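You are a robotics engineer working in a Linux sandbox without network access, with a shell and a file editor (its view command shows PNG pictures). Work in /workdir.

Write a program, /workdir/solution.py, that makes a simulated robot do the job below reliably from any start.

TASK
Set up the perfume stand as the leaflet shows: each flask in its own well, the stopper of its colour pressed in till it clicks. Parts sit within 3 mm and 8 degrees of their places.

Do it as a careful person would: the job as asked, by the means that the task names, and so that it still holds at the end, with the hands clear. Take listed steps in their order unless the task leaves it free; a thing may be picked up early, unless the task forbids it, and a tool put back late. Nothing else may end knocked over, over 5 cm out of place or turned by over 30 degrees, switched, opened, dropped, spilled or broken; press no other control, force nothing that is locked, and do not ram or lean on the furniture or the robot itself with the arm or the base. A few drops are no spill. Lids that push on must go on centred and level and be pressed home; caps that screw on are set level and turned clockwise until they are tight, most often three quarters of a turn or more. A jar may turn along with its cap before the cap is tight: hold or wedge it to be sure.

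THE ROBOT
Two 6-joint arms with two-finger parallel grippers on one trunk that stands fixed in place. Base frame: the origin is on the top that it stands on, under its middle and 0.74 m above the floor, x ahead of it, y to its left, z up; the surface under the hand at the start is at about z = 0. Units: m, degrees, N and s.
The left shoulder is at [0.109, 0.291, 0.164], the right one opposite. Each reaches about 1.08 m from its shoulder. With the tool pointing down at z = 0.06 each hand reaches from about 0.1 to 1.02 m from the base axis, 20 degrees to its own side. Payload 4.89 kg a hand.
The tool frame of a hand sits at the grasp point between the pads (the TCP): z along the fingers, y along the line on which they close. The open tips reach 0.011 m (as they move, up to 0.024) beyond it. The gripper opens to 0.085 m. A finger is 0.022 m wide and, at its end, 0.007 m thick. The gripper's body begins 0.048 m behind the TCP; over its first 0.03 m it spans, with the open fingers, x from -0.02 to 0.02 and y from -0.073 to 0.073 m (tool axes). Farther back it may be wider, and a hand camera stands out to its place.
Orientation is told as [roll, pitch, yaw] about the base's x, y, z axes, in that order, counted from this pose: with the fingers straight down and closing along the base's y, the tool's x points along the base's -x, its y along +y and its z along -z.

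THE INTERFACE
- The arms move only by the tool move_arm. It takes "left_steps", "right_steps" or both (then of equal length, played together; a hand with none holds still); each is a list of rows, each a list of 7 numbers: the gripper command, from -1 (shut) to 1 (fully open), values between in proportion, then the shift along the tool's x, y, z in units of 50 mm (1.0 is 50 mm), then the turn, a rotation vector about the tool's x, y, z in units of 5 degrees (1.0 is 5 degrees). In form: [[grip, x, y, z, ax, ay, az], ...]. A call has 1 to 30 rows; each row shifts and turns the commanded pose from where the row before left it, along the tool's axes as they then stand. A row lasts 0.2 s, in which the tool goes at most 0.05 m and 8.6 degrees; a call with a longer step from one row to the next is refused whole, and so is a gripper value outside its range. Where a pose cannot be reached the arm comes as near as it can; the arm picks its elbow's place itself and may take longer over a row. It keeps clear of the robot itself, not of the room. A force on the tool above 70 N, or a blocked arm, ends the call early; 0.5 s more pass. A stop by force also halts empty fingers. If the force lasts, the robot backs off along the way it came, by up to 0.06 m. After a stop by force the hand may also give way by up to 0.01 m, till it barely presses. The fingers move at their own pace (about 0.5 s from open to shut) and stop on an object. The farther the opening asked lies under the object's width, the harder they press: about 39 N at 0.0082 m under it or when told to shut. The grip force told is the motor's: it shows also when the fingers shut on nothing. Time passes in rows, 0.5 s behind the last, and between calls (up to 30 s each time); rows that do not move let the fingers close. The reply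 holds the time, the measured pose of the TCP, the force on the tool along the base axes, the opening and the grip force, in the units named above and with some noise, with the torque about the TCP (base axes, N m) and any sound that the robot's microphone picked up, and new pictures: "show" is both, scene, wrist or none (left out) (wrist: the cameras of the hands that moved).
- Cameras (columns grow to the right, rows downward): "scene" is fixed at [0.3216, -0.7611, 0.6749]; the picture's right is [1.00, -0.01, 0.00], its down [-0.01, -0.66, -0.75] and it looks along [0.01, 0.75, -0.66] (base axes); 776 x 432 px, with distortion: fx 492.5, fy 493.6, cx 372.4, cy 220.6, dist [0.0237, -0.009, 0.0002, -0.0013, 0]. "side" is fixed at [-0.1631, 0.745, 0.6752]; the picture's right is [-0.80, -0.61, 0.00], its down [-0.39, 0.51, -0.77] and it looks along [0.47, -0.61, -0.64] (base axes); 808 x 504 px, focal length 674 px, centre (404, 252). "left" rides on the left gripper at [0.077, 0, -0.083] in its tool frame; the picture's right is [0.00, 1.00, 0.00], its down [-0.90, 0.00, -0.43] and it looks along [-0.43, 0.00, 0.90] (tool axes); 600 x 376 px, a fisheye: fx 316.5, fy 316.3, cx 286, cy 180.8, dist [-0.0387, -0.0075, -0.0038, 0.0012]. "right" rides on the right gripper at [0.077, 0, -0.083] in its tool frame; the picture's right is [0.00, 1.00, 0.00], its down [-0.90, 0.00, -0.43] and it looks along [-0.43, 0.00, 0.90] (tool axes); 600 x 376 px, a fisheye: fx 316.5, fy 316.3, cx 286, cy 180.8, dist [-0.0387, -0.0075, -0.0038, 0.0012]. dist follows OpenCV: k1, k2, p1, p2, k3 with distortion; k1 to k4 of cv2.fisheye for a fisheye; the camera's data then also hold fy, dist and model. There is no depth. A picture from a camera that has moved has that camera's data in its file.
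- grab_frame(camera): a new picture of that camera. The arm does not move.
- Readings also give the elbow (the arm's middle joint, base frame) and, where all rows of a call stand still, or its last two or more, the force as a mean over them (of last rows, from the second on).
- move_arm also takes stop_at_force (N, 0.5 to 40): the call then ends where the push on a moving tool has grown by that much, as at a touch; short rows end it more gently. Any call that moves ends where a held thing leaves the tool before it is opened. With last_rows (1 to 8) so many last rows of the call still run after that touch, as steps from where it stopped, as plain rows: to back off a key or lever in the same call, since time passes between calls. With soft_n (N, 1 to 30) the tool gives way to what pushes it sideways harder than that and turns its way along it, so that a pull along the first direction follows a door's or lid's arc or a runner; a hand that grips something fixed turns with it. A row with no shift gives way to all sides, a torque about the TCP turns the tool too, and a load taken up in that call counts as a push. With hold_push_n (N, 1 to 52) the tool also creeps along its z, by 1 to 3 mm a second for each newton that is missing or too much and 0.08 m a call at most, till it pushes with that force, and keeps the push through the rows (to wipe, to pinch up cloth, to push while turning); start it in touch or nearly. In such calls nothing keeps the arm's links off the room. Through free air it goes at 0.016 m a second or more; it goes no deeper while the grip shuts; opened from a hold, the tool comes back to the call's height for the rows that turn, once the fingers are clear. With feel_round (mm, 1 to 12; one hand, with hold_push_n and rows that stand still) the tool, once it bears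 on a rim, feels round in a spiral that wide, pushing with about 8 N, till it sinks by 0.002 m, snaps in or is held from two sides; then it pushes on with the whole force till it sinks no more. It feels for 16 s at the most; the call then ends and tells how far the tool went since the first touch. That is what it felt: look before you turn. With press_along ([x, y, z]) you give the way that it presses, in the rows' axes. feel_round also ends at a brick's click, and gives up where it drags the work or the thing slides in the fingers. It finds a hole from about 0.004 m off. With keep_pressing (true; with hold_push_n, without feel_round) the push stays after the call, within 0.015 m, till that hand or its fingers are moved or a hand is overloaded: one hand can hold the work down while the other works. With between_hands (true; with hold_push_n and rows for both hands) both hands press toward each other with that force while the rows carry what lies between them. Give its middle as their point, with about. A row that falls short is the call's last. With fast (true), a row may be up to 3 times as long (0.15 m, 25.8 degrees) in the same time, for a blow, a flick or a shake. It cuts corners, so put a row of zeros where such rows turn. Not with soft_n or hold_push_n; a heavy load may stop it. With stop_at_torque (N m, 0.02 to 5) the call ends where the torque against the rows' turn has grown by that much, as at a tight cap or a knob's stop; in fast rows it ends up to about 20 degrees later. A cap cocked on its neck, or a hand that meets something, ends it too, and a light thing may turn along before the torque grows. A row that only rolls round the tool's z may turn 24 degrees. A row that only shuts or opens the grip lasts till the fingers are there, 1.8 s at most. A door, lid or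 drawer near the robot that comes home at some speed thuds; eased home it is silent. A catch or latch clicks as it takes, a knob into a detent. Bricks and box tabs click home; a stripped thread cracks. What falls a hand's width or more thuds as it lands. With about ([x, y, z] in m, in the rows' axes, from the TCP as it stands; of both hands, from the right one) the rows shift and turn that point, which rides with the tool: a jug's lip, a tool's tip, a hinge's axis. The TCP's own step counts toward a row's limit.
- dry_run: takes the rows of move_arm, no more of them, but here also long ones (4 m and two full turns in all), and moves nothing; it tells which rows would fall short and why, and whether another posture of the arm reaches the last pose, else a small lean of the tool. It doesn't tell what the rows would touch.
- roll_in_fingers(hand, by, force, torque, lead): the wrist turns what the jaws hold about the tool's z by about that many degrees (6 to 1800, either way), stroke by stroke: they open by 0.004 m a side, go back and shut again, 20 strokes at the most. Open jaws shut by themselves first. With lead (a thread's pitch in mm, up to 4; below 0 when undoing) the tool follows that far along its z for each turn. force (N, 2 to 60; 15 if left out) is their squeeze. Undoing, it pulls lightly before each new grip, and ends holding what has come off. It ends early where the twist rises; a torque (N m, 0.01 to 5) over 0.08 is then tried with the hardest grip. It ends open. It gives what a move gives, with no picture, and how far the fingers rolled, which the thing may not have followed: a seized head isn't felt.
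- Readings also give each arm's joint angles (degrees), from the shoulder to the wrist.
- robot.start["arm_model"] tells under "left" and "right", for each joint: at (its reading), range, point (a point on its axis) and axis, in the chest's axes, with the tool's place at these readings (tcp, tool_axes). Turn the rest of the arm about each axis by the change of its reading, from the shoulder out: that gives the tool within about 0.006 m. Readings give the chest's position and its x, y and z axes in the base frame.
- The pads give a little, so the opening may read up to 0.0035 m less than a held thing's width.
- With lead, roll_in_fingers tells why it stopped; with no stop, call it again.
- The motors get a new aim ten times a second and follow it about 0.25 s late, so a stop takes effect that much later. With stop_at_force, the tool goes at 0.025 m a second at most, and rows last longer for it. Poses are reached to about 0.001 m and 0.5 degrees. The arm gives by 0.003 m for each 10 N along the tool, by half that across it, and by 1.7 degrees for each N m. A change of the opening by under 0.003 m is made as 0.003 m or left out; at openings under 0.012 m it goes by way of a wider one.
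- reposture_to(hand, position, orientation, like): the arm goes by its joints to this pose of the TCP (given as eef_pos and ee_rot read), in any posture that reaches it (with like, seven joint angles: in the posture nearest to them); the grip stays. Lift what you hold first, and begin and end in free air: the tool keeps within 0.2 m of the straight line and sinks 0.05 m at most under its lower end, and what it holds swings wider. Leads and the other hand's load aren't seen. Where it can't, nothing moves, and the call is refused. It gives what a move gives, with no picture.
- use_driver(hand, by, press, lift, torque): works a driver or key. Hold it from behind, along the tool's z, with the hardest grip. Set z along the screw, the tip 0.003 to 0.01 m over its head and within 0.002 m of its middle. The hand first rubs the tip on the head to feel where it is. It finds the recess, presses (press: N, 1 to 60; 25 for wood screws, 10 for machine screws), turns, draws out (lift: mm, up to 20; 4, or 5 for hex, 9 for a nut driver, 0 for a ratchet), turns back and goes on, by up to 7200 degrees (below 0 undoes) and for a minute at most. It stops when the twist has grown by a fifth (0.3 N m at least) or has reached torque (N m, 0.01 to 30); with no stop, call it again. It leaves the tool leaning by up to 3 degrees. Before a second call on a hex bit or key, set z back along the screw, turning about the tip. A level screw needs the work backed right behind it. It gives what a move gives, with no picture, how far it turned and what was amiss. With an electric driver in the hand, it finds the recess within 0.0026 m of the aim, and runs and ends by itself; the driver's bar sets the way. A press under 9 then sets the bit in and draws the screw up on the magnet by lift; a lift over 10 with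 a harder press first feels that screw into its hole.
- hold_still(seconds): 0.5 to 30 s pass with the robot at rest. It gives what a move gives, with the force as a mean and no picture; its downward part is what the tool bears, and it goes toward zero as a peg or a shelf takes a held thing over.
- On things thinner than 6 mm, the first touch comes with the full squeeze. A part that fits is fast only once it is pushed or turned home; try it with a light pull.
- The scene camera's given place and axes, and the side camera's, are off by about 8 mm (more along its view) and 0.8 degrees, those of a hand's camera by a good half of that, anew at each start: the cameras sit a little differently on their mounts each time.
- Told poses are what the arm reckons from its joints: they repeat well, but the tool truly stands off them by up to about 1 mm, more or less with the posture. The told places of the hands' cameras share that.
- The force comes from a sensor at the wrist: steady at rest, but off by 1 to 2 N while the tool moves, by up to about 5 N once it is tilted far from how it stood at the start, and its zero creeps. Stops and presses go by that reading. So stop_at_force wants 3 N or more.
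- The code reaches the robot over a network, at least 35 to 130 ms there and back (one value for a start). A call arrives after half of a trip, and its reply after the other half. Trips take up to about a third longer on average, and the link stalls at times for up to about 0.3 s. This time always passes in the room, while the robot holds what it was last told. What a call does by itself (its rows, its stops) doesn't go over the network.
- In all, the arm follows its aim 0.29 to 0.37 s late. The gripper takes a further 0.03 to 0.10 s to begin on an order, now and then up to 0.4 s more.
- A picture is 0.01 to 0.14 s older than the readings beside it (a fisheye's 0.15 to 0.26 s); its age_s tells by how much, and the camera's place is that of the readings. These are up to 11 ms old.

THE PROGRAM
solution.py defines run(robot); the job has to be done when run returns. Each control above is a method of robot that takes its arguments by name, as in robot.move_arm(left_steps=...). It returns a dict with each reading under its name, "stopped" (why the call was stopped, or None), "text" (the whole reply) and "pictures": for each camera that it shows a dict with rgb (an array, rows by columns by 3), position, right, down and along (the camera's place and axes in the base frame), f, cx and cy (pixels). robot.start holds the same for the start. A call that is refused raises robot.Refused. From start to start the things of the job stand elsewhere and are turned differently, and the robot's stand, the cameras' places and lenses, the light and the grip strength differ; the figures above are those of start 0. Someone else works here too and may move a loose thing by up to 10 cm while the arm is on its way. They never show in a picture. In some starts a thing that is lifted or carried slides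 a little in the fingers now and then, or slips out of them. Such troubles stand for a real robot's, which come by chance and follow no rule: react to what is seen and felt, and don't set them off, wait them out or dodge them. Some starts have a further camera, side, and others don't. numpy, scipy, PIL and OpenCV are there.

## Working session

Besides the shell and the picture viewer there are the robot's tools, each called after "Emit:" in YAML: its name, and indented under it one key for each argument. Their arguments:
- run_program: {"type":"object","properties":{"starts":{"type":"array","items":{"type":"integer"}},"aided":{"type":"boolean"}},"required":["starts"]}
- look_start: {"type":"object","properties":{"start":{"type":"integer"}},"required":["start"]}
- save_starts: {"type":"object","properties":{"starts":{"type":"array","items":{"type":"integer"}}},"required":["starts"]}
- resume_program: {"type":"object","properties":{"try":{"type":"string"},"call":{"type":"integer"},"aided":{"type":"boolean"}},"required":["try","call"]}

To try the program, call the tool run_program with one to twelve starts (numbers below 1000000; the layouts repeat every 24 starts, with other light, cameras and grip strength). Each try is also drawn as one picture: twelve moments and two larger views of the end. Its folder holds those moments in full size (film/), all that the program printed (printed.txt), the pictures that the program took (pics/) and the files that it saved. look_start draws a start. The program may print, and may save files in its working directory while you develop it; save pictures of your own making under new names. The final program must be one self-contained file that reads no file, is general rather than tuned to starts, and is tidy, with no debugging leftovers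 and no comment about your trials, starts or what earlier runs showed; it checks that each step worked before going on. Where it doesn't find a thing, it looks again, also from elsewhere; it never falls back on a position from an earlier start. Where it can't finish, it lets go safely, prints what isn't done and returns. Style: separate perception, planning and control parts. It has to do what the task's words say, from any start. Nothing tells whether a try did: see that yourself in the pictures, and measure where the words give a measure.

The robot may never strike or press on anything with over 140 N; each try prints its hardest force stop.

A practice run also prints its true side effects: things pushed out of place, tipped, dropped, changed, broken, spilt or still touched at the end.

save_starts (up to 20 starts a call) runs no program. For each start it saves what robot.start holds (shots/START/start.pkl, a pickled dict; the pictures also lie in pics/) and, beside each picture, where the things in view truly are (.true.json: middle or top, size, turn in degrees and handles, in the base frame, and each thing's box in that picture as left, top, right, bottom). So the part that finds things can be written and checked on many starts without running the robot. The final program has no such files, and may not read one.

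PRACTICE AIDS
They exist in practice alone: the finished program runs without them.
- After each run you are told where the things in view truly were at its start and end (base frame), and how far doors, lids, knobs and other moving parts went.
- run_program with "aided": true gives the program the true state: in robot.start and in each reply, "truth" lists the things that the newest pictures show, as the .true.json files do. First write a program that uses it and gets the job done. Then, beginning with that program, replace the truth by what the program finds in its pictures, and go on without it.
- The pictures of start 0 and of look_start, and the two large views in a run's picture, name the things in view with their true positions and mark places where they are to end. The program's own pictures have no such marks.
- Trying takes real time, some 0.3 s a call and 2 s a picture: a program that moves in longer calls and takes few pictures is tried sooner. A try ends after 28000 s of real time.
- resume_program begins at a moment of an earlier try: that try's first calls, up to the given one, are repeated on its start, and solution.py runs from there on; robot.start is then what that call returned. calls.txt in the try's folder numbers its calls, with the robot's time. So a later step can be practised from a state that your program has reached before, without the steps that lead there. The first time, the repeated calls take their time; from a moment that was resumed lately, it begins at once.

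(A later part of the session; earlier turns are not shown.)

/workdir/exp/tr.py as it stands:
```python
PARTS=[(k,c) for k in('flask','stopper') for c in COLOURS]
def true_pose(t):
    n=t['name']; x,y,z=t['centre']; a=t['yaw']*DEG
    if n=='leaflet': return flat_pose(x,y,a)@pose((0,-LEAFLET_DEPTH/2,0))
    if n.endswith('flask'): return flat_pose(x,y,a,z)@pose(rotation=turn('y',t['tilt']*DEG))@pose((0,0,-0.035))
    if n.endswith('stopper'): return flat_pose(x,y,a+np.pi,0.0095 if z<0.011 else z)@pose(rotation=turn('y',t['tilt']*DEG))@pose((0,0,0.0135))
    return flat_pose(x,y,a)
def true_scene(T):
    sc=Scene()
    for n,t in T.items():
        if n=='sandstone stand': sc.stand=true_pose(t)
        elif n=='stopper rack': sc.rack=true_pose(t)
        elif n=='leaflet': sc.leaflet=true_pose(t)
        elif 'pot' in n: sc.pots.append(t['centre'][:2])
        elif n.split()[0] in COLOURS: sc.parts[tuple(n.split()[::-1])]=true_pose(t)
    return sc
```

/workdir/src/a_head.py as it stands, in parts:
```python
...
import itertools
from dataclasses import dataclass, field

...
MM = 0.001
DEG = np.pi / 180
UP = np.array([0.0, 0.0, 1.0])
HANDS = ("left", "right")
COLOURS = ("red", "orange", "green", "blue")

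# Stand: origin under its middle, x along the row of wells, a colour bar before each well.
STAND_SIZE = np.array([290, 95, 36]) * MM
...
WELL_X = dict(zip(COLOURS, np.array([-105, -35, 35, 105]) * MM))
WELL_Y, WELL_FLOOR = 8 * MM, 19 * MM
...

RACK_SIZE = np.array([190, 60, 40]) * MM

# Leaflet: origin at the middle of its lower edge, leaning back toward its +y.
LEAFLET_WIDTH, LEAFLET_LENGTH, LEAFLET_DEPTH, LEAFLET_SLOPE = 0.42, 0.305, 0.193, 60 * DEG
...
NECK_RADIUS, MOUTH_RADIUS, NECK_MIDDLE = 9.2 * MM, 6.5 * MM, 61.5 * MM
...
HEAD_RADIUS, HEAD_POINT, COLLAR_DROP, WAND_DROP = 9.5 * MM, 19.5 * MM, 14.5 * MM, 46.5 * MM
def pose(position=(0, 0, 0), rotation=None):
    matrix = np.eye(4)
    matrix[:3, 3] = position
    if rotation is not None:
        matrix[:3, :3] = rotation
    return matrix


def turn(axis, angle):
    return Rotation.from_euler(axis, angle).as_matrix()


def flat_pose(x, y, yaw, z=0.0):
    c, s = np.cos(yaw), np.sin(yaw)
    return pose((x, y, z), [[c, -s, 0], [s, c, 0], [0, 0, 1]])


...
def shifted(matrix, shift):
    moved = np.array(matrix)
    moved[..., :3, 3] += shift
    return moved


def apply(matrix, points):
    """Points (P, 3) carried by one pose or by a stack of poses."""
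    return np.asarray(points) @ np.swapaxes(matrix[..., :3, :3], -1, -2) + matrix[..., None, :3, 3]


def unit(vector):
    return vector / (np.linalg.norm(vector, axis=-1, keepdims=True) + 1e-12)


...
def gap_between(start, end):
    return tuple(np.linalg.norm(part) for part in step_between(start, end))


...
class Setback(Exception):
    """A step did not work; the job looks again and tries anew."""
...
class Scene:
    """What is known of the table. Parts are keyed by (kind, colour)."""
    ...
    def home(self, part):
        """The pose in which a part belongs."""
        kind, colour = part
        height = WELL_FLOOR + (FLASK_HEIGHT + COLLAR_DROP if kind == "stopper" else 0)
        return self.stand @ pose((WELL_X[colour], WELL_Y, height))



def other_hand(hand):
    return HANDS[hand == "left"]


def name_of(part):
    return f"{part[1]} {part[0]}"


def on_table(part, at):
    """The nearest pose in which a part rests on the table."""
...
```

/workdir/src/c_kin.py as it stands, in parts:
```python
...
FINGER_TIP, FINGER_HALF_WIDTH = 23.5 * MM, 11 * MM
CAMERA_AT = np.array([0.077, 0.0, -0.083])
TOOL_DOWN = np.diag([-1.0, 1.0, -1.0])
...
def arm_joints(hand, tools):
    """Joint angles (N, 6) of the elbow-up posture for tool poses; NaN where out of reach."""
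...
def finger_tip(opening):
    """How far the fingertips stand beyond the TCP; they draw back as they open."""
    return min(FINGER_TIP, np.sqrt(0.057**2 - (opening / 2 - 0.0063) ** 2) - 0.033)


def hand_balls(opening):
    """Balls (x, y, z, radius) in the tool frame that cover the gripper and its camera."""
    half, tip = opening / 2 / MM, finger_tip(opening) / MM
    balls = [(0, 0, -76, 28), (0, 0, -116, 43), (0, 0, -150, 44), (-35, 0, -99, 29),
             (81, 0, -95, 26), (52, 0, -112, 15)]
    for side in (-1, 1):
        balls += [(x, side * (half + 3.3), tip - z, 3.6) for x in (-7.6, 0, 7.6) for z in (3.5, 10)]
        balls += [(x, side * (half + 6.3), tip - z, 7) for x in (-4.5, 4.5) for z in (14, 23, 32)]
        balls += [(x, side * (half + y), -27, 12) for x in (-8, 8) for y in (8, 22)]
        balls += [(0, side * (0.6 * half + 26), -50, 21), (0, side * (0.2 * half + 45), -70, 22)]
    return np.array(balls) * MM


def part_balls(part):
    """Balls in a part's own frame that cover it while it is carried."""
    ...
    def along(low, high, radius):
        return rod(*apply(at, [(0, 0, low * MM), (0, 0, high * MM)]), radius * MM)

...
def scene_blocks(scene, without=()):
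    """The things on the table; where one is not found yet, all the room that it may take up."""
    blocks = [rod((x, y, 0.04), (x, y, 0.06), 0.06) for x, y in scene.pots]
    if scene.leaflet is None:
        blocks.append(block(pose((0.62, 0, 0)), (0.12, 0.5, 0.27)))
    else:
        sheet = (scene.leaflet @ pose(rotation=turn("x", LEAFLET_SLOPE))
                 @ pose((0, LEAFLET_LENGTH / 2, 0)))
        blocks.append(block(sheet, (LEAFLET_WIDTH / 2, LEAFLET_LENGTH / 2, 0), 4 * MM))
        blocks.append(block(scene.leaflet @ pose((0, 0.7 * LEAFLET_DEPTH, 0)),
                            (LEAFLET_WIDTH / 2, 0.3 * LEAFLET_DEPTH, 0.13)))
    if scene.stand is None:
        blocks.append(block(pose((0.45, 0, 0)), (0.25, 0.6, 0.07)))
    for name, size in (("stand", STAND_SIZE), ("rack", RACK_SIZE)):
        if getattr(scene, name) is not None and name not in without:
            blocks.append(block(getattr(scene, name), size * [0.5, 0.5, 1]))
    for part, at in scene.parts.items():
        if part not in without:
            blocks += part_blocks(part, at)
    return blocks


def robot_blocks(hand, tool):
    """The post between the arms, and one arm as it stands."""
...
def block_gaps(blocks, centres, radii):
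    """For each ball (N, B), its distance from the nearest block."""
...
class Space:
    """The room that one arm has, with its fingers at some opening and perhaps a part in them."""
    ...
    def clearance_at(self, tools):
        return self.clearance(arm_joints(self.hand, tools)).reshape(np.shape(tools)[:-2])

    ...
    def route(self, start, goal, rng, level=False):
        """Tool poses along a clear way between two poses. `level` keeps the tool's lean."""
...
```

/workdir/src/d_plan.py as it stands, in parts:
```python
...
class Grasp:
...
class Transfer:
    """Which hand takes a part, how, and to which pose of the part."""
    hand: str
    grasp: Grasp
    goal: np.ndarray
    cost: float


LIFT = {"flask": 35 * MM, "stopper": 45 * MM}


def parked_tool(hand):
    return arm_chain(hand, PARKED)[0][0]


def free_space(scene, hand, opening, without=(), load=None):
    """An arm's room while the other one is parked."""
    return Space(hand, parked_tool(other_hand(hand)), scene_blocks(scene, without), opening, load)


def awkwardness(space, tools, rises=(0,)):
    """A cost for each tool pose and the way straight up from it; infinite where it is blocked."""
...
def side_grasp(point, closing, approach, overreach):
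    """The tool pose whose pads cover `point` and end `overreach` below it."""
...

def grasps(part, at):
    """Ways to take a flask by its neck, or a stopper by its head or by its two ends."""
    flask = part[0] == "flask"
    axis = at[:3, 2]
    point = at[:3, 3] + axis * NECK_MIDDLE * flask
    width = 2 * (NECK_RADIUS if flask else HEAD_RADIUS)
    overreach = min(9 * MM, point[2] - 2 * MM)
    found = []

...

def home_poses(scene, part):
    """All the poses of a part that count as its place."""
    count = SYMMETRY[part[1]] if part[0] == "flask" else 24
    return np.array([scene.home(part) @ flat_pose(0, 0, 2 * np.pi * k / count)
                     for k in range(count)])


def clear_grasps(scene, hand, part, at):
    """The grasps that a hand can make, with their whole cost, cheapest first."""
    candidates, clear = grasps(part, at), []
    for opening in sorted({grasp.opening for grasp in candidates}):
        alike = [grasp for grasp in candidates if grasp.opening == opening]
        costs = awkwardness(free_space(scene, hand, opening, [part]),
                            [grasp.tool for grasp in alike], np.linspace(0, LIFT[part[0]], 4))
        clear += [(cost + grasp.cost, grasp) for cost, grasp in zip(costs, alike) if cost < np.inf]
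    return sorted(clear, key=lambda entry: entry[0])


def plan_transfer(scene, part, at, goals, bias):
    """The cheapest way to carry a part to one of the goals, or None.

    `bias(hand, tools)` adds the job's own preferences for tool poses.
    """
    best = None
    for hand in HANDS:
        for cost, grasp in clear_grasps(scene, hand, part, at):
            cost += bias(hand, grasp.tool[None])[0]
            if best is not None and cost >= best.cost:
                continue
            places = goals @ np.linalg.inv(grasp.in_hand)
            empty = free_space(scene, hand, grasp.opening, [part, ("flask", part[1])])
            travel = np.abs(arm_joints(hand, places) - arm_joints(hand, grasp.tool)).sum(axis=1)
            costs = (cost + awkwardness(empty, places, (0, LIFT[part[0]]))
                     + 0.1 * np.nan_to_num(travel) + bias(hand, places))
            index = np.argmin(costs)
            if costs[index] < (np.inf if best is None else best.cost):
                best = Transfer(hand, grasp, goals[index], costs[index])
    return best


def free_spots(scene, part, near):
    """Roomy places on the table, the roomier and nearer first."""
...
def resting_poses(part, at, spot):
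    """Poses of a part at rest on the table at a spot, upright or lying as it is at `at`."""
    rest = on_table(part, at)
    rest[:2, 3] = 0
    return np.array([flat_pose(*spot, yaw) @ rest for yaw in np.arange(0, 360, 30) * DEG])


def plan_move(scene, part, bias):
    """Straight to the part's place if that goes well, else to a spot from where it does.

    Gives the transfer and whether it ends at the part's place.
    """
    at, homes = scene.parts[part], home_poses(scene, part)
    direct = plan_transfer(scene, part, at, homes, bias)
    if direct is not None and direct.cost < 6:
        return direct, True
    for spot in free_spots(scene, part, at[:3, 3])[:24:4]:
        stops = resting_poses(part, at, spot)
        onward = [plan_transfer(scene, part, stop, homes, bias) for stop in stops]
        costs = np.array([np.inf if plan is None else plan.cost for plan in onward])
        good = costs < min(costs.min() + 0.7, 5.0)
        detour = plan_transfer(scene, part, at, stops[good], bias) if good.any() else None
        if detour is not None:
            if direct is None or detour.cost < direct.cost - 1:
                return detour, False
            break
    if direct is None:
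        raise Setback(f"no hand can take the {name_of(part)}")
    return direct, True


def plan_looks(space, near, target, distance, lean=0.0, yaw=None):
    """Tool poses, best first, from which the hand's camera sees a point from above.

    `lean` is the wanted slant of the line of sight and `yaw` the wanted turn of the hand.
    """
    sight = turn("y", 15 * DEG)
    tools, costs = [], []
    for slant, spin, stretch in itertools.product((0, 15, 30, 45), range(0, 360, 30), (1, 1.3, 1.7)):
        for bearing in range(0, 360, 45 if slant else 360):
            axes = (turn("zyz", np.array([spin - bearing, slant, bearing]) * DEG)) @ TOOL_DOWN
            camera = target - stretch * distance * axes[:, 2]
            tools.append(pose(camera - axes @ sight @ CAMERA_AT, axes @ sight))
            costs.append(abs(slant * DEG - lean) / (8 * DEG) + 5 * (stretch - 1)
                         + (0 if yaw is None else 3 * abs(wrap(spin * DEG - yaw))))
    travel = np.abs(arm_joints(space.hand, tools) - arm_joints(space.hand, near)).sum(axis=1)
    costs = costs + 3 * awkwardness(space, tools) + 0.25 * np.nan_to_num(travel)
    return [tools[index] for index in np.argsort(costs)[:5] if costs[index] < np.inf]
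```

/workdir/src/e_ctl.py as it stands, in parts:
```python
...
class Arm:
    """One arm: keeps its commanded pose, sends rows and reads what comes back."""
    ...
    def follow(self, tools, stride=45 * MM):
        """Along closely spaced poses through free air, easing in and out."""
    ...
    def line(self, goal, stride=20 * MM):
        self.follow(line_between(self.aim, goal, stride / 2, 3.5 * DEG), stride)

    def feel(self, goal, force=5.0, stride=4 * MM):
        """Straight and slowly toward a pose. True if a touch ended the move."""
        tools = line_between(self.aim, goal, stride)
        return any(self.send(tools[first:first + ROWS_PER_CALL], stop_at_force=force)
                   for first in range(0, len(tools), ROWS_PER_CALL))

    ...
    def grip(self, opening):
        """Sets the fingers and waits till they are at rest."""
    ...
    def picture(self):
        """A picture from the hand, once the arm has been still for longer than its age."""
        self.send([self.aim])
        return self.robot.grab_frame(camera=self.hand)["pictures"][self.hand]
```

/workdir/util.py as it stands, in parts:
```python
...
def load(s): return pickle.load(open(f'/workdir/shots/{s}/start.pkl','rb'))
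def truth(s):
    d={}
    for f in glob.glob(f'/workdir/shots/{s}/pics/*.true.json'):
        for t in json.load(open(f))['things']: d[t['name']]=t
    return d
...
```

View /workdir/v/a.png

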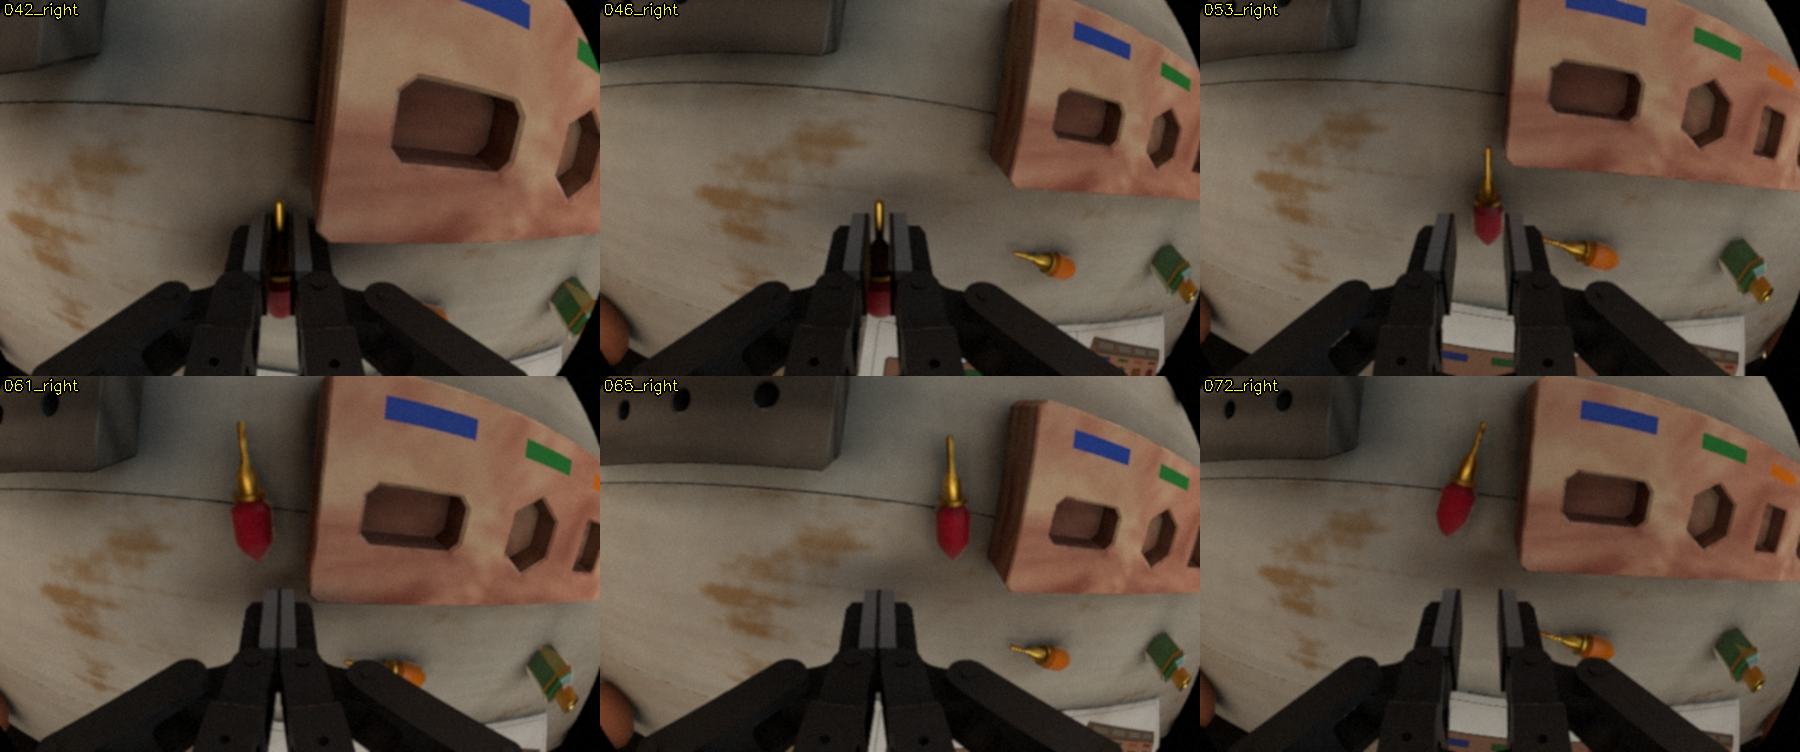

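```bash
cd /workdir && cat > exp/logger.py <<'E'
import pickle, sys as _sys, time as _time
class Logged:
    def __init__(s,r):
        s.r=r; s.start=r.start; s.Refused=r.Refused; s.n=0; s.f=open('log.txt','w'); s.meta=[]; s.last=r.start
        s.T={}; s.note(r.start)
    def note(s,rep):
        for t in rep.get('truth') or []:
            s.T[t['name']+(' L' if 'pot' in t['name'] and t['centre'][1]>0 else '')]=t
    def __getattr__(s,name):
        def call(**k):
            rep=getattr(s.r,name)(**k); s.n+=1; s.note(rep)
            fr=_sys._getframe(1); st=[]; part=None
            while fr and fr.f_code.co_name not in('run','<module>'):
                st.append(fr.f_code.co_name); part=part or fr.f_locals.get('part'); fr=fr.f_back
            st='<'.join(x for x in st if x not in('send','<genexpr>'))
            if name=='grab_frame':
                h=k['camera']; s.f.write(f'{s.n} PIC {h} {part} {st}\n')
                s.meta.append(dict(n=s.n,cam=h,stack=st,part=part,T=dict(s.T),seen=[t['name'] for t in rep.get('truth') or []],read={a:b for a,b in s.last.items() if a[:4] in('left','righ')}))
                pickle.dump(s.meta,open('meta.pkl','wb'))
            elif 'left_eef_pos' in rep:
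                s.last=rep; h='left' if 'left_steps' in k else 'right'
                s.f.write(f"{s.n} t={rep['time']} {h[0]} n={len(k.get(h+'_steps',[]))} { {a:b for a,b in k.items() if 'steps' not in a} or ''} {rep[h+'_eef_pos']} {rep[h+'_ee_rot']} F={rep[h+'_force']} w={rep[h+'_grip_width']} {rep.get('heard') or ''} {rep['stopped'] or ''} | {st}\n")
            s.f.flush(); return rep
        return call
E
cat > exp/t_fing.py <<'E'
def run(robot):
    robot=Logged(robot); T=robot.T
    rng=np.random.default_rng(0)
    arms={h:Arm(robot,h) for h in HANDS}
    sc=true_scene(T)
    def upd(c='right'): robot.grab_frame(camera=c)
    for a in arms.values(): a.line(shifted(a.aim,UP*(0.38-a.aim[2,3])),0.04)
    def space(h): return Space(h,arms[other_hand(h)].aim,scene_blocks(sc),0.035)
    for h,a in arms.items():
        a.grip(0.035); a.follow(space(h).route(a.aim,parked_tool(h),rng))
    a=arms['right']; a.grip(0.02)
    go=lambda g:a.follow(space('right').route(a.aim,g,rng))
    for c,s,op,ln in(('blue',-.043,.018,0),('green',-.0135,.075,1),('orange',.012,.03,0)):
        at=true_pose(T[c+' stopper'])
        n=at[:3,2]; p=at[:3,3]+n*s
        gs=np.array([side_grasp(p-UP*ln*(FINGER_TIP-finger_tip(.066)),sg*(n if ln else np.cross(n,UP)),-UP,.006) for sg in(1,-1)])
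        cl=free_space(sc,'right',op,[('stopper',c)]).clearance_at(gs); print(cl); g=gs[cl.argmax()]
        go(shifted(g,UP*.06)); a.grip(op); print('down',a.feel(g)); upd(); a.grip([.001,.062][ln]); print('w',a.width,a.reply['right_gripper_force'],a.force)
        a.picture(); a.line(shifted(g,UP*.05)); a.line(shifted(g,(0,-.05,.05))); upd(); print(T[c+' stopper'],a.width)
        a.line(shifted(g,UP*.05)); a.feel(g); a.grip(op); a.line(shifted(g,UP*.06)); upd(); print(T[c+' stopper'])
E
cat src/a_head.py src/c_kin.py src/d_plan.py src/e_ctl.py exp/tr.py exp/logger.py exp/t_fing.py > solution.py
```

```text
(no output)
```

Emit:
run_program:
  starts: [2]
  aided: true

```text
start 2: the program crashed; ended at 76 s after 48 calls; force stops 0; side effects: none; picture: runs/011_start2/film.png
truly, at the start (base frame, m): sandstone stand middle [0.322, -0.002, 0.018], turned -69.0 degrees; red flask middle [0.433, 0.35, 0.035], turned 170.0 degrees; orange flask middle [0.14, 0.294, 0.035], turned -38.0 degrees; green flask middle [0.168, 0.122, 0.035], turned -116.0 degrees; blue flask middle [0.127, 0.241, 0.035], turned -7.0 degrees; red stopper middle [0.248, -0.208, 0.01], turned -75.0 degrees; orange stopper middle [0.349, -0.482, 0.01], turned -144.0 degrees; green stopper middle [0.38, -0.348, 0.01], turned -106.0 degrees; blue stopper middle [0.39, -0.259, 0.01], turned 70.0 degrees; leaflet middle [0.595, 0.051, 0.133], turned -83.0 degrees; clay pot middle [0.66, 0.49, 0.046], turned -90.0 degrees; stopper rack middle [0.3, -0.33, 0.02], turned -90.0 degrees; clay pot middle [0.64, -0.55, 0.046], turned -90.0 degrees
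truly, at the end (base frame, m): sandstone stand middle [0.322, -0.002, 0.018], turned -69.0 degrees; red flask middle [0.433, 0.35, 0.035], turned 170.0 degrees; orange flask middle [0.14, 0.294, 0.035], turned -38.0 degrees; green flask middle [0.168, 0.122, 0.035], turned -116.0 degrees; blue flask middle [0.127, 0.241, 0.035], turned -7.0 degrees; red stopper middle [0.248, -0.208, 0.01], turned -75.0 degrees; orange stopper middle [0.319, -0.505, 0.01], turned -54.0 degrees; green stopper middle [0.384, -0.349, 0.01], turned -16.0 degrees; blue stopper middle [0.394, -0.26, 0.01], turned -20.0 degrees; stopper rack middle [0.3, -0.33, 0.02], turned -90.0 degrees; clay pot middle [0.64, -0.55, 0.046], turned -90.0 degrees
[0.0134 0.0134]
down False
w 0.0036 26.7 [0.2 0.1 1.1]
{'name': 'blue stopper', 'centre': [0.391, -0.309, 0.059], 'size': [0.019, 0.019, 0.066], 'yaw': -14.0, 'tilt': 90, 'foot_top_z': [0.05, 0.069]} 0.0036
{'name': 'blue stopper', 'centre': [0.394, -0.26, 0.01], 'size': [0.019, 0.019, 0.066], 'yaw': -20.0, 'tilt': 90, 'foot_top_z': [-0.003, 0.022]}
[ 0.01000938 -0.01646291]
down False
w 0.0659 18.0 [-0.1  0.1  0.5]
{'name': 'green stopper', 'centre': [0.38, -0.398, 0.059], 'size': [0.019, 0.019, 0.066], 'yaw': -27.0, 'tilt': 90, 'foot_top_z': [0.05, 0.069]} 0.0659
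{'name': 'green stopper', 'centre': [0.384, -0.349, 0.01], 'size': [0.019, 0.019, 0.066], 'yaw': -16.0, 'tilt': 90, 'foot_top_z': [-0.003, 0.022]}
[0.01265267 0.01265267]
down False
w 0.0188 31.5 [ 0.  -0.3  0.6]
Traceback (most recent call last):
  File "solution.py", line 777, in run
    a.picture(); a.line(shifted(g,UP*.05)); a.line(shifted(g,(0,-.05,.05))); upd(); print(T[c+' stopper'],a.width)
                 ~~~~~~^^^^^^^^^^^^^^^^^^^
  File "solution.py", line 688, in line
    self.follow(line_between(self.aim, goal, stride / 2, 3.5 * DEG), stride)
    ~~~~~~~~~~~^^^^^^^^^^^^^^^^^^^^^^^^^^^^^^^^^^^^^^^^^^^^^^^^^^^^^^^^^^^^^
  File "solution.py", line 681, in follow
    raise Setback(f"the {self.hand} arm {stopped}")
<run_path>.Setback: the right arm stopped in row 4 (right hand): the held thing left the tool; the commanded pose is now the measured one
```

```bash
cd /workdir && python - <<'E'
s=open('src/c_kin.py').read()
s=s.replace("balls += [(x, side * (half + y), -27, 12) for x in (-8, 8) for y in (8, 22)]","balls += [(x, side * (half + y), tip - 53, 12) for x in (-8, 8) for y in (8, 22)]")
open('src/c_kin.py','w').write(s)
s=open('src/d_plan.py').read()
a=s.index('def grasps(part, at):'); b=s.index('def home_poses')
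s=s[:a]+'''def grasps(part, at, to_insert):
    """Ways to take a flask by its neck or a stopper by its head.

    A stopper that is only to be laid elsewhere may also be taken by its stem or its two ends.
    """
    flask = part[0] == "flask"
    axis = at[:3, 2]
    below = unit(axis * axis[2] - UP)
    found = []

    def add(station, width, play, cost, tilt, side, flank=below):
        point = at[:3, 3] + station * axis
        approach = np.sin(tilt * DEG) * flank - np.cos(tilt * DEG) * axis
        if approach[2] < -0.3:
            overreach = min(9 * MM, point[2] - 2 * MM, width / 2 + 3.5 * MM)
            tool = side_grasp(point, side * np.cross(axis, flank), approach, overreach)
            found.append(Grasp(tool, np.linalg.inv(tool) @ at, width, width + play, cost))

    grip = (NECK_MIDDLE, 2 * NECK_RADIUS) if flask else (0.0, 2 * HEAD_RADIUS)
    if axis[2] > 0.8:
        for spin, (tilt, side) in itertools.product(range(0, 360, 15), UPRIGHT_TILTS):
            add(*grip, 15 * MM, tilt / 7, tilt, side, at[:3, :3] @ turn("z", spin * DEG)[0])
        return found
    for play, cost in ((12 * MM, 0.0), (6 * MM, 1.0)):
        for tilt in range(24, 67, 7):
            add(*grip, play, cost + abs(tilt - 45) / 25, tilt, 1)
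        if flask or not to_insert:
            for tilt, side in itertools.product(range(60, 136, 15), (1, -1)):
                add(*grip, play, cost + 2 * flask + abs(tilt - 90) / 45, tilt, side)
        if not flask and not to_insert:
            for side, (station, width, tilt) in itertools.product((1, -1), STEM_GRIPS):
                add(station * MM, width * MM, play + 3 * MM, cost + 2 - width / 10, tilt, side)
    if not flask and not to_insert and abs(axis[2]) < 0.1:
        length = HEAD_POINT + WAND_DROP
        middle = at[:3, 3] + axis * (HEAD_POINT - length / 2) + UP * (finger_tip(length) - FINGER_TIP)
        for side, aside in itertools.product((1, -1), (-5 * MM, 0, 5 * MM)):
            tool = side_grasp(middle, side * axis, below, 5.5 * MM) @ pose((aside, 0, 0))
            found.append(Grasp(tool, np.linalg.inv(tool) @ at, length, length + 9 * MM, 2.5))
    return found


'''+s[b:]
s=s.replace('''LIFT = {"flask": 35 * MM, "stopper": 45 * MM}
''','''LIFT = {"flask": 35 * MM, "stopper": 45 * MM}
UPRIGHT_TILTS = ((0, 1), (20, 1), (20, -1), (35, 1), (35, -1))  # degrees, side of the camera
STEM_GRIPS = ((-28, 9.2, 90), (-41, 3.2, 90), (-47, 3.2, 90),  # mm along it, mm wide, degrees
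              (-45, 3.2, 65), (-45, 3.2, 115))
''')
s=s.replace('''def clear_grasps(scene, hand, part, at):
    """The grasps that a hand can make, with their whole cost, cheapest first."""
    candidates, clear = grasps(part, at), []
''','''def clear_grasps(scene, hand, part, candidates):
    """The grasps that a hand can make, with their whole cost, cheapest first."""
    clear = []
''')
s=s.replace("def plan_transfer(scene, part, at, goals, bias):","def plan_transfer(scene, part, at, goals, to_insert, bias):")
s=s.replace('''    best = None
    for hand in HANDS:
        for cost, grasp in clear_grasps(scene, hand, part, at):''','''    best, candidates = None, grasps(part, at, to_insert)
    for hand in HANDS:
        for cost, grasp in clear_grasps(scene, hand, part, candidates):''')
s=s.replace("Transfer(hand, grasp, goals[index], costs[index])","Transfer(hand, grasp, goals[index], to_insert, costs[index])")
s=s.replace('''    goal: np.ndarray
    cost: float''','''    goal: np.ndarray
    to_insert: bool
    cost: float''')
a=s.index('def plan_move'); b=s.index('def plan_looks')
s=s[:a]+'''def plan_move(scene, part, bias):
    """Straight to the part's place if that goes well, else to a spot from where it does."""
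    at, homes = scene.parts[part], home_poses(scene, part)
    direct = plan_transfer(scene, part, at, homes, True, bias)
    if direct is not None and direct.cost < 4:
        return direct
    candidates = grasps(part, at, False)
    if not any(clear_grasps(scene, hand, part, candidates) for hand in HANDS):
        return None
    for spot in free_spots(scene, part, at[:3, 3])[:32:4]:
        stops = resting_poses(part, at, spot)
        onward = [plan_transfer(scene, part, stop, homes, True, bias) for stop in stops]
        costs = np.array([np.inf if plan is None else plan.cost for plan in onward])
        good = costs < min(costs.min() + 0.5, 6.0)
        detour = plan_transfer(scene, part, at, stops[good], False, bias) if good.any() else None
        if detour is not None:
            detour.cost += costs.min()
            return detour if direct is None or detour.cost < direct.cost else direct
    return direct


'''+s[b:]
open('src/d_plan.py','w').write(s)
E
cat > exp/feas.py <<'E'
import sys,time,re; sys.path[:0]=['/workdir']
from util import *
for f in('src/a_head.py','src/c_kin.py','src/d_plan.py','exp/tr.py'): exec(open(f).read())
rng=np.random.default_rng(0)
for s in map(int,sys.argv[1:]):
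    sc=true_scene(truth(s%24)); out=[]; t0=time.time()
    if s>=24:
        for p in PARTS[4:]:
            while 1:
                T=flat_pose(*(sc.parts[p][:2,3]+rng.uniform(-.07,.07,2)),rng.uniform(0,7),.0095)@pose(rotation=turn('y',90*DEG))
                b=part_balls(p)
                if block_gaps(scene_blocks(sc,[p]),apply(T,b[:,:3]),b[:,3]-.0015).min()>0 and np.hypot(T[0,3]-.06,T[1,3]+.42)>.13 and T[0,3]>.1: break
            sc.parts[p]=T
    for kind in('flask','stopper'):
      todo=[p for p in PARTS if p[0]==kind]
      while todo:
        pl=[(plan_move(sc,p,lambda h,T:np.zeros(len(T))),p) for p in todo]
        tr,p=min(pl,key=lambda e:e[0].cost if e[0] else 99); todo.remove(p)
        if tr:
            n=tr.grasp.in_hand[:3,2]
            out.append(f"{p[1][0].upper()}{tr.hand[0]}{'' if tr.to_insert else '*'}{np.degrees(np.arctan2(-n[0],-n[2])):.0f}/{tr.grasp.opening*1000:.0f}:{tr.cost:.1f}")
        else: out.append('FAIL'+p[1][0]); pickle.dump((sc.stand,sc.rack,sc.leaflet,[],dict(sc.parts)),open(f'/tmp/fail{s}.pkl','wb'))
        sc.parts[p]=sc.home(p)
    print(s,' '.join(o.ljust(14) for o in out[4*(s>=24):]),round(time.time()-t0,1),flush=True)
E
export OMP_NUM_THREADS=1 OPENBLAS_NUM_THREADS=1; python exp/feas.py $(seq 0 35) > /tmp/a & python exp/feas.py $(seq 36 71) >/tmp/b; wait; cat /tmp/a | head -24; cat /tmp/a /tmp/b | grep FAIL
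```

```text
0 Br-0/33:0.1    Rr-0/33:0.2    Or-0/33:0.2    Gr20/33:3.3    Bl52/31:1.5    Rr45/31:1.8    Or*90/31:2.0   Gl*105/31:2.9  3.1
1 Rr-0/33:0.1    Gr-0/33:0.1    Or-0/33:0.2    Br-0/33:0.3    Gl59/31:1.6    Ol*90/31:2.3   Br*90/24:3.3   Rl*90/18:4.0   4.5
2 Gr-0/33:0.1    Rr-0/33:0.3    Br-0/33:0.3    Or-0/33:1.1    Rr45/31:0.8    Or45/31:0.9    Gr45/31:1.2    Bl*90/31:2.1   2.6
3 Br-0/33:0.1    Or-0/33:0.1    Gr-0/33:0.2    Rr-0/33:1.1    Gr45/31:0.9    Rr45/31:1.3    Ol*-90/31:2.3  Bl*-115/18:3.2 3.8
4 Br-0/33:0.1    Rr-0/33:0.2    Gl-0/33:0.4    Or-0/33:0.5    Gr45/31:0.8    Rr45/31:1.0    Br45/31:1.0    Ol*90/31:2.0   2.9
5 Rr-0/33:0.1    Br-0/33:0.2    Or-0/33:0.2    Gl-0/33:0.3    Rl59/31:1.7    Br*90/31:2.1   Gl66/31:2.2    Ol*90/12:5.7   3.7
6 Br-0/33:0.2    Or-0/33:0.2    Gr-0/33:0.3    Rr-0/33:0.5    Br45/31:1.0    Gr52/31:1.8    Rr59/31:1.7    FAILo          1.3
7 Br-0/33:0.3    Rr-0/33:0.4    Or-0/33:0.4    Gl-0/33:0.9    Or45/31:1.3    Rl59/31:1.7    Bl*105/31:2.6  Gl*-115/18:3.3 3.9
8 Or-0/33:0.1    Rr-0/33:0.2    Br-0/33:0.5    Gl-0/33:1.2    Rl52/31:1.5    Br*90/31:2.0   Or*-115/18:3.3 Gr*-115/18:3.7 4.7
9 Rr-0/33:0.1    Gl-0/33:0.1    Or-0/33:0.2    Br-0/33:0.4    Or45/31:0.9    Gr52/31:1.9    Rl66/31:2.1    Br66/31:3.6    1.6
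10 Rr-0/33:0.1    Bl-0/33:0.1    Gl-0/33:0.2    Or-0/33:0.3    Rl59/31:1.6    Gl*-90/31:2.2  Ol*90/31:2.2   Br*-115/18:3.4 4.7
11 Rr-0/33:0.1    Gr-0/33:0.2    Br-0/33:0.4    Or-0/33:1.1    Gr52/31:1.7    Bl59/31:1.8    Ol59/31:1.9    Rl*90/24:3.1   2.6
12 Gr-0/33:0.2    Rr-0/33:0.2    Or-0/33:0.4    Br20/33:3.4    Gl*-90/31:2.0  Rl59/31:2.6    Bl*115/18:3.5  Ol*105/31:2.7  4.0
13 Ol-0/33:0.1    Rr-0/33:0.1    Gr-0/33:0.2    Br-0/33:0.4    Rr45/31:0.8    Or45/31:1.0    Gr45/31:1.0    Bl*90/31:2.1   2.7
14 Rr-0/33:0.2    Gl-0/33:0.2    Bl-0/33:0.2    Or-0/33:0.3    Rr45/31:0.9    Or52/31:1.3    Bl59/31:1.5    Gr45/31:2.1    1.6
15 Gr-0/33:0.1    Rr-0/33:0.1    Or-0/33:0.2    Br-0/33:0.4    Gr59/31:2.1    Rl66/31:3.8    Or45/25:5.1    Bl*-90/75:5.9  2.9
16 Ol-0/33:0.2    Bl-0/33:0.2    Rl-0/33:0.2    Gl-0/33:0.4    Br45/31:1.0    Rr45/31:0.9    Gr*90/31:2.5   Ol66/25:6.3    3.8
17 Br-0/33:0.1    Or-0/33:0.2    Gr-0/33:0.2    Rl-0/33:0.3    Gl59/31:1.7    Bl*105/31:2.7  Rl*90/18:3.4   Ol59/31:3.6    3.2
18 Or-0/33:0.1    Rr-0/33:0.2    Gl-0/33:0.2    Br-0/33:0.3    Gl52/31:1.5    Bl59/31:1.6    Ol*90/31:2.0   Rl*-105/31:2.7 4.0
19 Or-0/33:0.1    Rr-0/33:0.2    Gr-0/33:0.2    Bl-20/33:3.4   Rr45/31:0.9    Gr52/31:1.1    Ol*105/31:2.4  Br59/31:3.1    2.9
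20 Gr-0/33:0.2    Br-0/33:0.3    Or-0/33:0.5    Rr-0/33:0.5    Or45/31:0.9    Br45/31:1.1    Gl*-90/31:2.3  Rl*-105/31:3.3 3.1
21 Rr-0/33:0.3    Gr-0/33:0.3    Or-0/33:0.3    Br-0/33:0.4    Br45/31:1.0    Or*90/31:2.2   Rl*115/18:3.3  Gr66/31:3.4    3.2
22 Bl-0/33:0.1    Rl-0/33:0.2    Gl-0/33:0.3    Or-0/33:0.6    Rl*-120/31:3.2 Gl66/31:3.4    Br*-115/18:4.0 Ol*-115/18:4.5 5.1
23 Gr-0/33:0.2    Rr-0/33:0.3    Bl-0/33:0.6    Or-0/33:0.9    Bl45/31:1.1    Ol59/31:1.8    Gl52/31:2.3    Rr45/31:1.3    1.0
6 Br-0/33:0.2    Or-0/33:0.2    Gr-0/33:0.3    Rr-0/33:0.5    Br45/31:1.0    Gr52/31:1.8    Rr59/31:1.7    FAILo          1.3
32 Or45/31:0.9    Rr45/31:1.8    Br*90/31:1.9   FAILg          2.8
37 Rr45/31:0.8    Gl45/31:0.9    Bl*-90/31:2.0  FAILo          2.5
40 Bl45/31:0.8    Rr*90/24:3.1   Gr*-115/18:3.9 FAILo          3.3
64 Rl45/31:0.9    Bl52/31:1.2    Gr*90/31:2.4   FAILo          2.7
```

```bash
cd /workdir && python - <<'E'
s=open('src/d_plan.py').read()
a=s.index('def plan_looks')
s=s[:a]+'''def plan_shove(scene, part, origins):
    """A short push of the rack, or else the stand, that frees a part wedged against it.

    Gives the thing's name, the hand, and the tool's first and last pose; or None.
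    """
    candidates = grasps(part, scene.parts[part], False)
    for (name, size), worst in itertools.product(BOXES.items(), (3.0, np.inf)):
        at = getattr(scene, name)
        if at is None:
            continue
        others = scene_blocks(scene, [name, part] + scene.installed() * (name == "stand"))
        others += [item for hand in HANDS for item in robot_blocks(hand, parked_tool(hand))]
        cover = np.array(list(itertools.product(np.linspace(-0.5, 0.5, 21), (-0.5, 0, 0.5), [0.3])))
        for length, (axis, sign) in itertools.product((15 * MM, 22 * MM, 30 * MM),
                                                      ((1, 1), (1, -1), (0, 1), (0, -1))):
            way = sign * at[:3, axis]
            moved = shifted(at, way * length)
            if (way @ (scene.parts[part] - at)[:3, 3] > 0
                    or gap_between(origins[name], moved)[0] > 35 * MM
                    or block_gaps(others, apply(moved, cover * size), 0.0).min() < 2 * MM):
                continue
            after = replace(scene, **{name: moved})
            if not any(cost < worst for hand in HANDS
                       for cost, _ in clear_grasps(after, hand, part, candidates)):
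                continue
            touch = at[:3, 3] - way * (size[axis] / 2 + FINGER_HALF_WIDTH) + UP * (FINGER_TIP + 0.026)
            for hand, flip in itertools.product(HANDS[::-1], (0, np.pi)):
                tool = pose(touch, turn("z", np.arctan2(way[1], way[0]) + flip) @ TOOL_DOWN)
                ends = [shifted(tool, -way * 8 * MM), shifted(tool, way * length)]
                if awkwardness(free_space(scene, hand, 0.02, [name]), ends, (0, 0.04)).max() < 4:
                    return name, hand, *ends
    return None


def plan_press(scene, part, active, near):
    """The hand, and its pose with the shut fingertips on the point of a stopper that is home."""
    point = apply(scene.home(part), [UP * (HEAD_POINT + FINGER_TIP)])[0]
    tools = [pose(point, turn("z", yaw * DEG) @ TOOL_DOWN) for yaw in range(0, 360, 15)]
    options = []
    for hand in HANDS:
        travel = np.abs(arm_joints(hand, tools) - arm_joints(active, near)).sum(axis=1)
        costs = awkwardness(free_space(scene, hand, 0.0, [part]), tools, (0, 0.03))
        costs += 0.1 * np.nan_to_num(travel) + (hand != active)
        options.append((costs.min(), hand, tools[costs.argmin()]))
    cost, hand, tool = min(options, key=lambda option: option[0])
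    if cost == np.inf:
        raise Setback(f"no hand can press the {name_of(part)}")
    return hand, tool


'''+s[a:]
open('src/d_plan.py','w').write(s)
s=open('src/a_head.py').read()
s=s.replace("import dataclass, field","import dataclass, field, replace")
s=s.replace('''RACK_SIZE = np.array([190, 60, 40]) * MM
''','''RACK_SIZE = np.array([190, 60, 40]) * MM
BOXES = {"rack": RACK_SIZE, "stand": STAND_SIZE}
''')
s=s.replace('''COLOURS = ("red", "orange", "green", "blue")
''','''COLOURS = ("red", "orange", "green", "blue")
PARTS = tuple(itertools.product(("flask", "stopper"), COLOURS))
''')
s=s.replace('''        return self.stand @ pose((WELL_X[colour], WELL_Y, height))
''','''        return self.stand @ pose((WELL_X[colour], WELL_Y, height))

    def installed(self):
        """The parts that stand upright at their places."""
        return [part for part, at in self.parts.items()
                if gap_between(self.home(part), at)[0] < 5 * MM and at[2, 2] > 0.98]

    def move_stand(self, stand):
        """Notes a new pose of the stand; what is in it goes along."""
        for part in self.installed():
            self.parts[part] = stand @ np.linalg.inv(self.stand) @ self.parts[part]
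        self.stand = stand
''')
open('src/a_head.py','w').write(s)
s=open('src/c_kin.py').read()
s=s.replace('''for name, size in (("stand", STAND_SIZE), ("rack", RACK_SIZE)):''','for name, size in BOXES.items():')
open('src/c_kin.py','w').write(s)
E
cat > exp/feas2.py <<'E'
import sys,time,re; sys.path[:0]=['/workdir']
from util import *
for f in('src/a_head.py','src/c_kin.py','src/d_plan.py','exp/tr.py'): exec(open(f).read())
for f in glob.glob('/tmp/fail*.pkl'):
    sc=Scene(*pickle.load(open(f,'rb'))); p=[p for p in PARTS if p not in sc.installed()][0]
    r=plan_shove(sc,p,dict(rack=sc.rack,stand=sc.stand)); print(f,p,r and (r[:2],(r[3]-r[2])[:3,3]))
for s in range(24):
    sc=true_scene(truth(s)); o=[]; t=time.time()
    for p in PARTS:
        b=[]
        for h in HANDS:
            L=plan_looks(free_space(sc,h,.033),parked_tool(h),sc.parts[p][:3,3]+UP*.04*(p[0]=='flask'),.18)
            if L: c=apply(L[0],[CAMERA_AT])[0]-sc.parts[p][:3,3]; b.append(int(np.degrees(np.arctan2(np.hypot(*c[:2]),c[2]))))
            else: b.append(None)
        o.append(b)
    for p in PARTS: sc.parts[p]=sc.home(p)
    print(s,o,[plan_press(sc,p,'right',parked_tool('right'))[0][0] for p in PARTS[4:]],round(time.time()-t,1))
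E
python exp/feas2.py
```

```text
/tmp/fail6.pkl ('stopper', 'orange') (('rack', 'left'), array([0.02174693, 0.00748807, 0.        ]))
/tmp/fail64.pkl ('stopper', 'orange') (('rack', 'left'), array([0.038, 0.   , 0.   ]))
/tmp/fail40.pkl ('stopper', 'orange') (('rack', 'left'), array([0.03, 0.  , 0.  ]))
/tmp/fail32.pkl ('stopper', 'green') (('rack', 'right'), array([-0.02199501,  0.00672455,  0.        ]))
/tmp/fail37.pkl ('stopper', 'orange') (('stand', 'right'), array([0.02296848, 0.00120373, 0.        ]))
0 [[0, 0], [0, 0], [0, 0], [0, 0], [0, 0], [0, 0], [0, 0], [0, 0]] ['r', 'r', 'r', 'r'] 0.7
1 [[0, 0], [0, 0], [0, 0], [0, 0], [0, 0], [0, 0], [0, 0], [0, 0]] ['r', 'r', 'r', 'r'] 0.7
2 [[0, 0], [0, 0], [0, 0], [0, 0], [0, 0], [0, 0], [0, 0], [0, 0]] ['r', 'r', 'r', 'r'] 0.6
3 [[0, 0], [0, 0], [0, 0], [0, 0], [0, 0], [0, 0], [0, 0], [0, 0]] ['r', 'r', 'r', 'r'] 0.7
4 [[0, 0], [0, 0], [0, 0], [0, 0], [0, 0], [0, 0], [0, 0], [0, 0]] ['r', 'r', 'r', 'r'] 0.7
5 [[0, 0], [0, 0], [0, 0], [0, 0], [0, 0], [0, 0], [0, 0], [0, 0]] ['r', 'r', 'r', 'r'] 0.7
6 [[0, 0], [0, 0], [0, 0], [0, 0], [0, 0], [0, 0], [0, 0], [0, 0]] ['r', 'r', 'r', 'r'] 0.7
7 [[0, 0], [0, 0], [0, 0], [0, 0], [0, 0], [0, 0], [0, 0], [0, 0]] ['r', 'r', 'r', 'r'] 0.7
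8 [[0, 0], [0, 0], [0, 0], [0, 0], [0, 0], [0, 0], [0, 0], [0, 0]] ['r', 'r', 'r', 'r'] 0.7
9 [[0, 0], [0, 0], [0, 0], [0, 0], [0, 0], [0, 0], [0, 0], [0, 0]] ['r', 'r', 'r', 'r'] 0.7
10 [[0, 0], [0, 0], [0, 0], [0, 0], [0, 0], [0, 0], [0, 0], [0, 0]] ['r', 'r', 'r', 'r'] 0.7
11 [[0, 0], [0, 0], [0, 0], [0, 0], [0, 0], [0, 0], [0, 0], [0, 0]] ['r', 'r', 'r', 'r'] 0.7
12 [[0, 0], [0, 0], [0, 0], [0, 0], [0, 0], [0, 0], [0, 0], [0, 0]] ['r', 'r', 'r', 'r'] 0.6
13 [[0, 0], [0, 0], [0, 0], [0, 0], [0, 0], [0, 0], [0, 0], [0, 0]] ['r', 'r', 'r', 'r'] 0.6
14 [[0, 0], [0, 0], [0, 0], [0, 0], [0, 0], [0, 0], [0, 0], [0, 0]] ['r', 'r', 'r', 'r'] 0.7
15 [[0, 0], [0, 0], [0, 0], [0, 0], [0, 0], [0, 0], [0, 0], [0, 0]] ['r', 'r', 'r', 'r'] 0.7
16 [[0, 0], [0, 0], [0, 0], [0, 0], [0, 0], [0, 0], [0, 0], [0, 0]] ['r', 'r', 'r', 'r'] 0.7
17 [[0, 0], [0, 0], [0, 0], [0, 0], [0, 0], [0, 0], [0, 0], [0, 0]] ['r', 'r', 'r', 'r'] 0.7
18 [[0, 0], [0, 0], [0, 0], [0, 0], [0, 0], [0, 0], [0, 0], [0, 0]] ['r', 'r', 'r', 'r'] 0.7
19 [[0, 0], [0, 0], [0, 0], [0, 0], [0, 0], [0, 0], [0, 0], [0, 0]] ['r', 'r', 'r', 'r'] 0.7
20 [[0, 0], [0, 0], [0, 0], [0, 0], [0, 0], [0, 0], [0, 0], [0, 0]] ['r', 'r', 'r', 'r'] 0.7
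21 [[0, 0], [0, 0], [0, 0], [0, 0], [0, 0], [0, 0], [0, 0], [0, 0]] ['r', 'r', 'r', 'r'] 0.7
22 [[0, 0], [0, 0], [0, 0], [0, 0], [0, 0], [14, 0], [0, 0], [0, 0]] ['r', 'r', 'r', 'r'] 0.6
23 [[0, 0], [0, 0], [0, 0], [0, 0], [0, 0], [0, 0], [0, 0], [0, 0]] ['r', 'r', 'r', 'r'] 0.7
```

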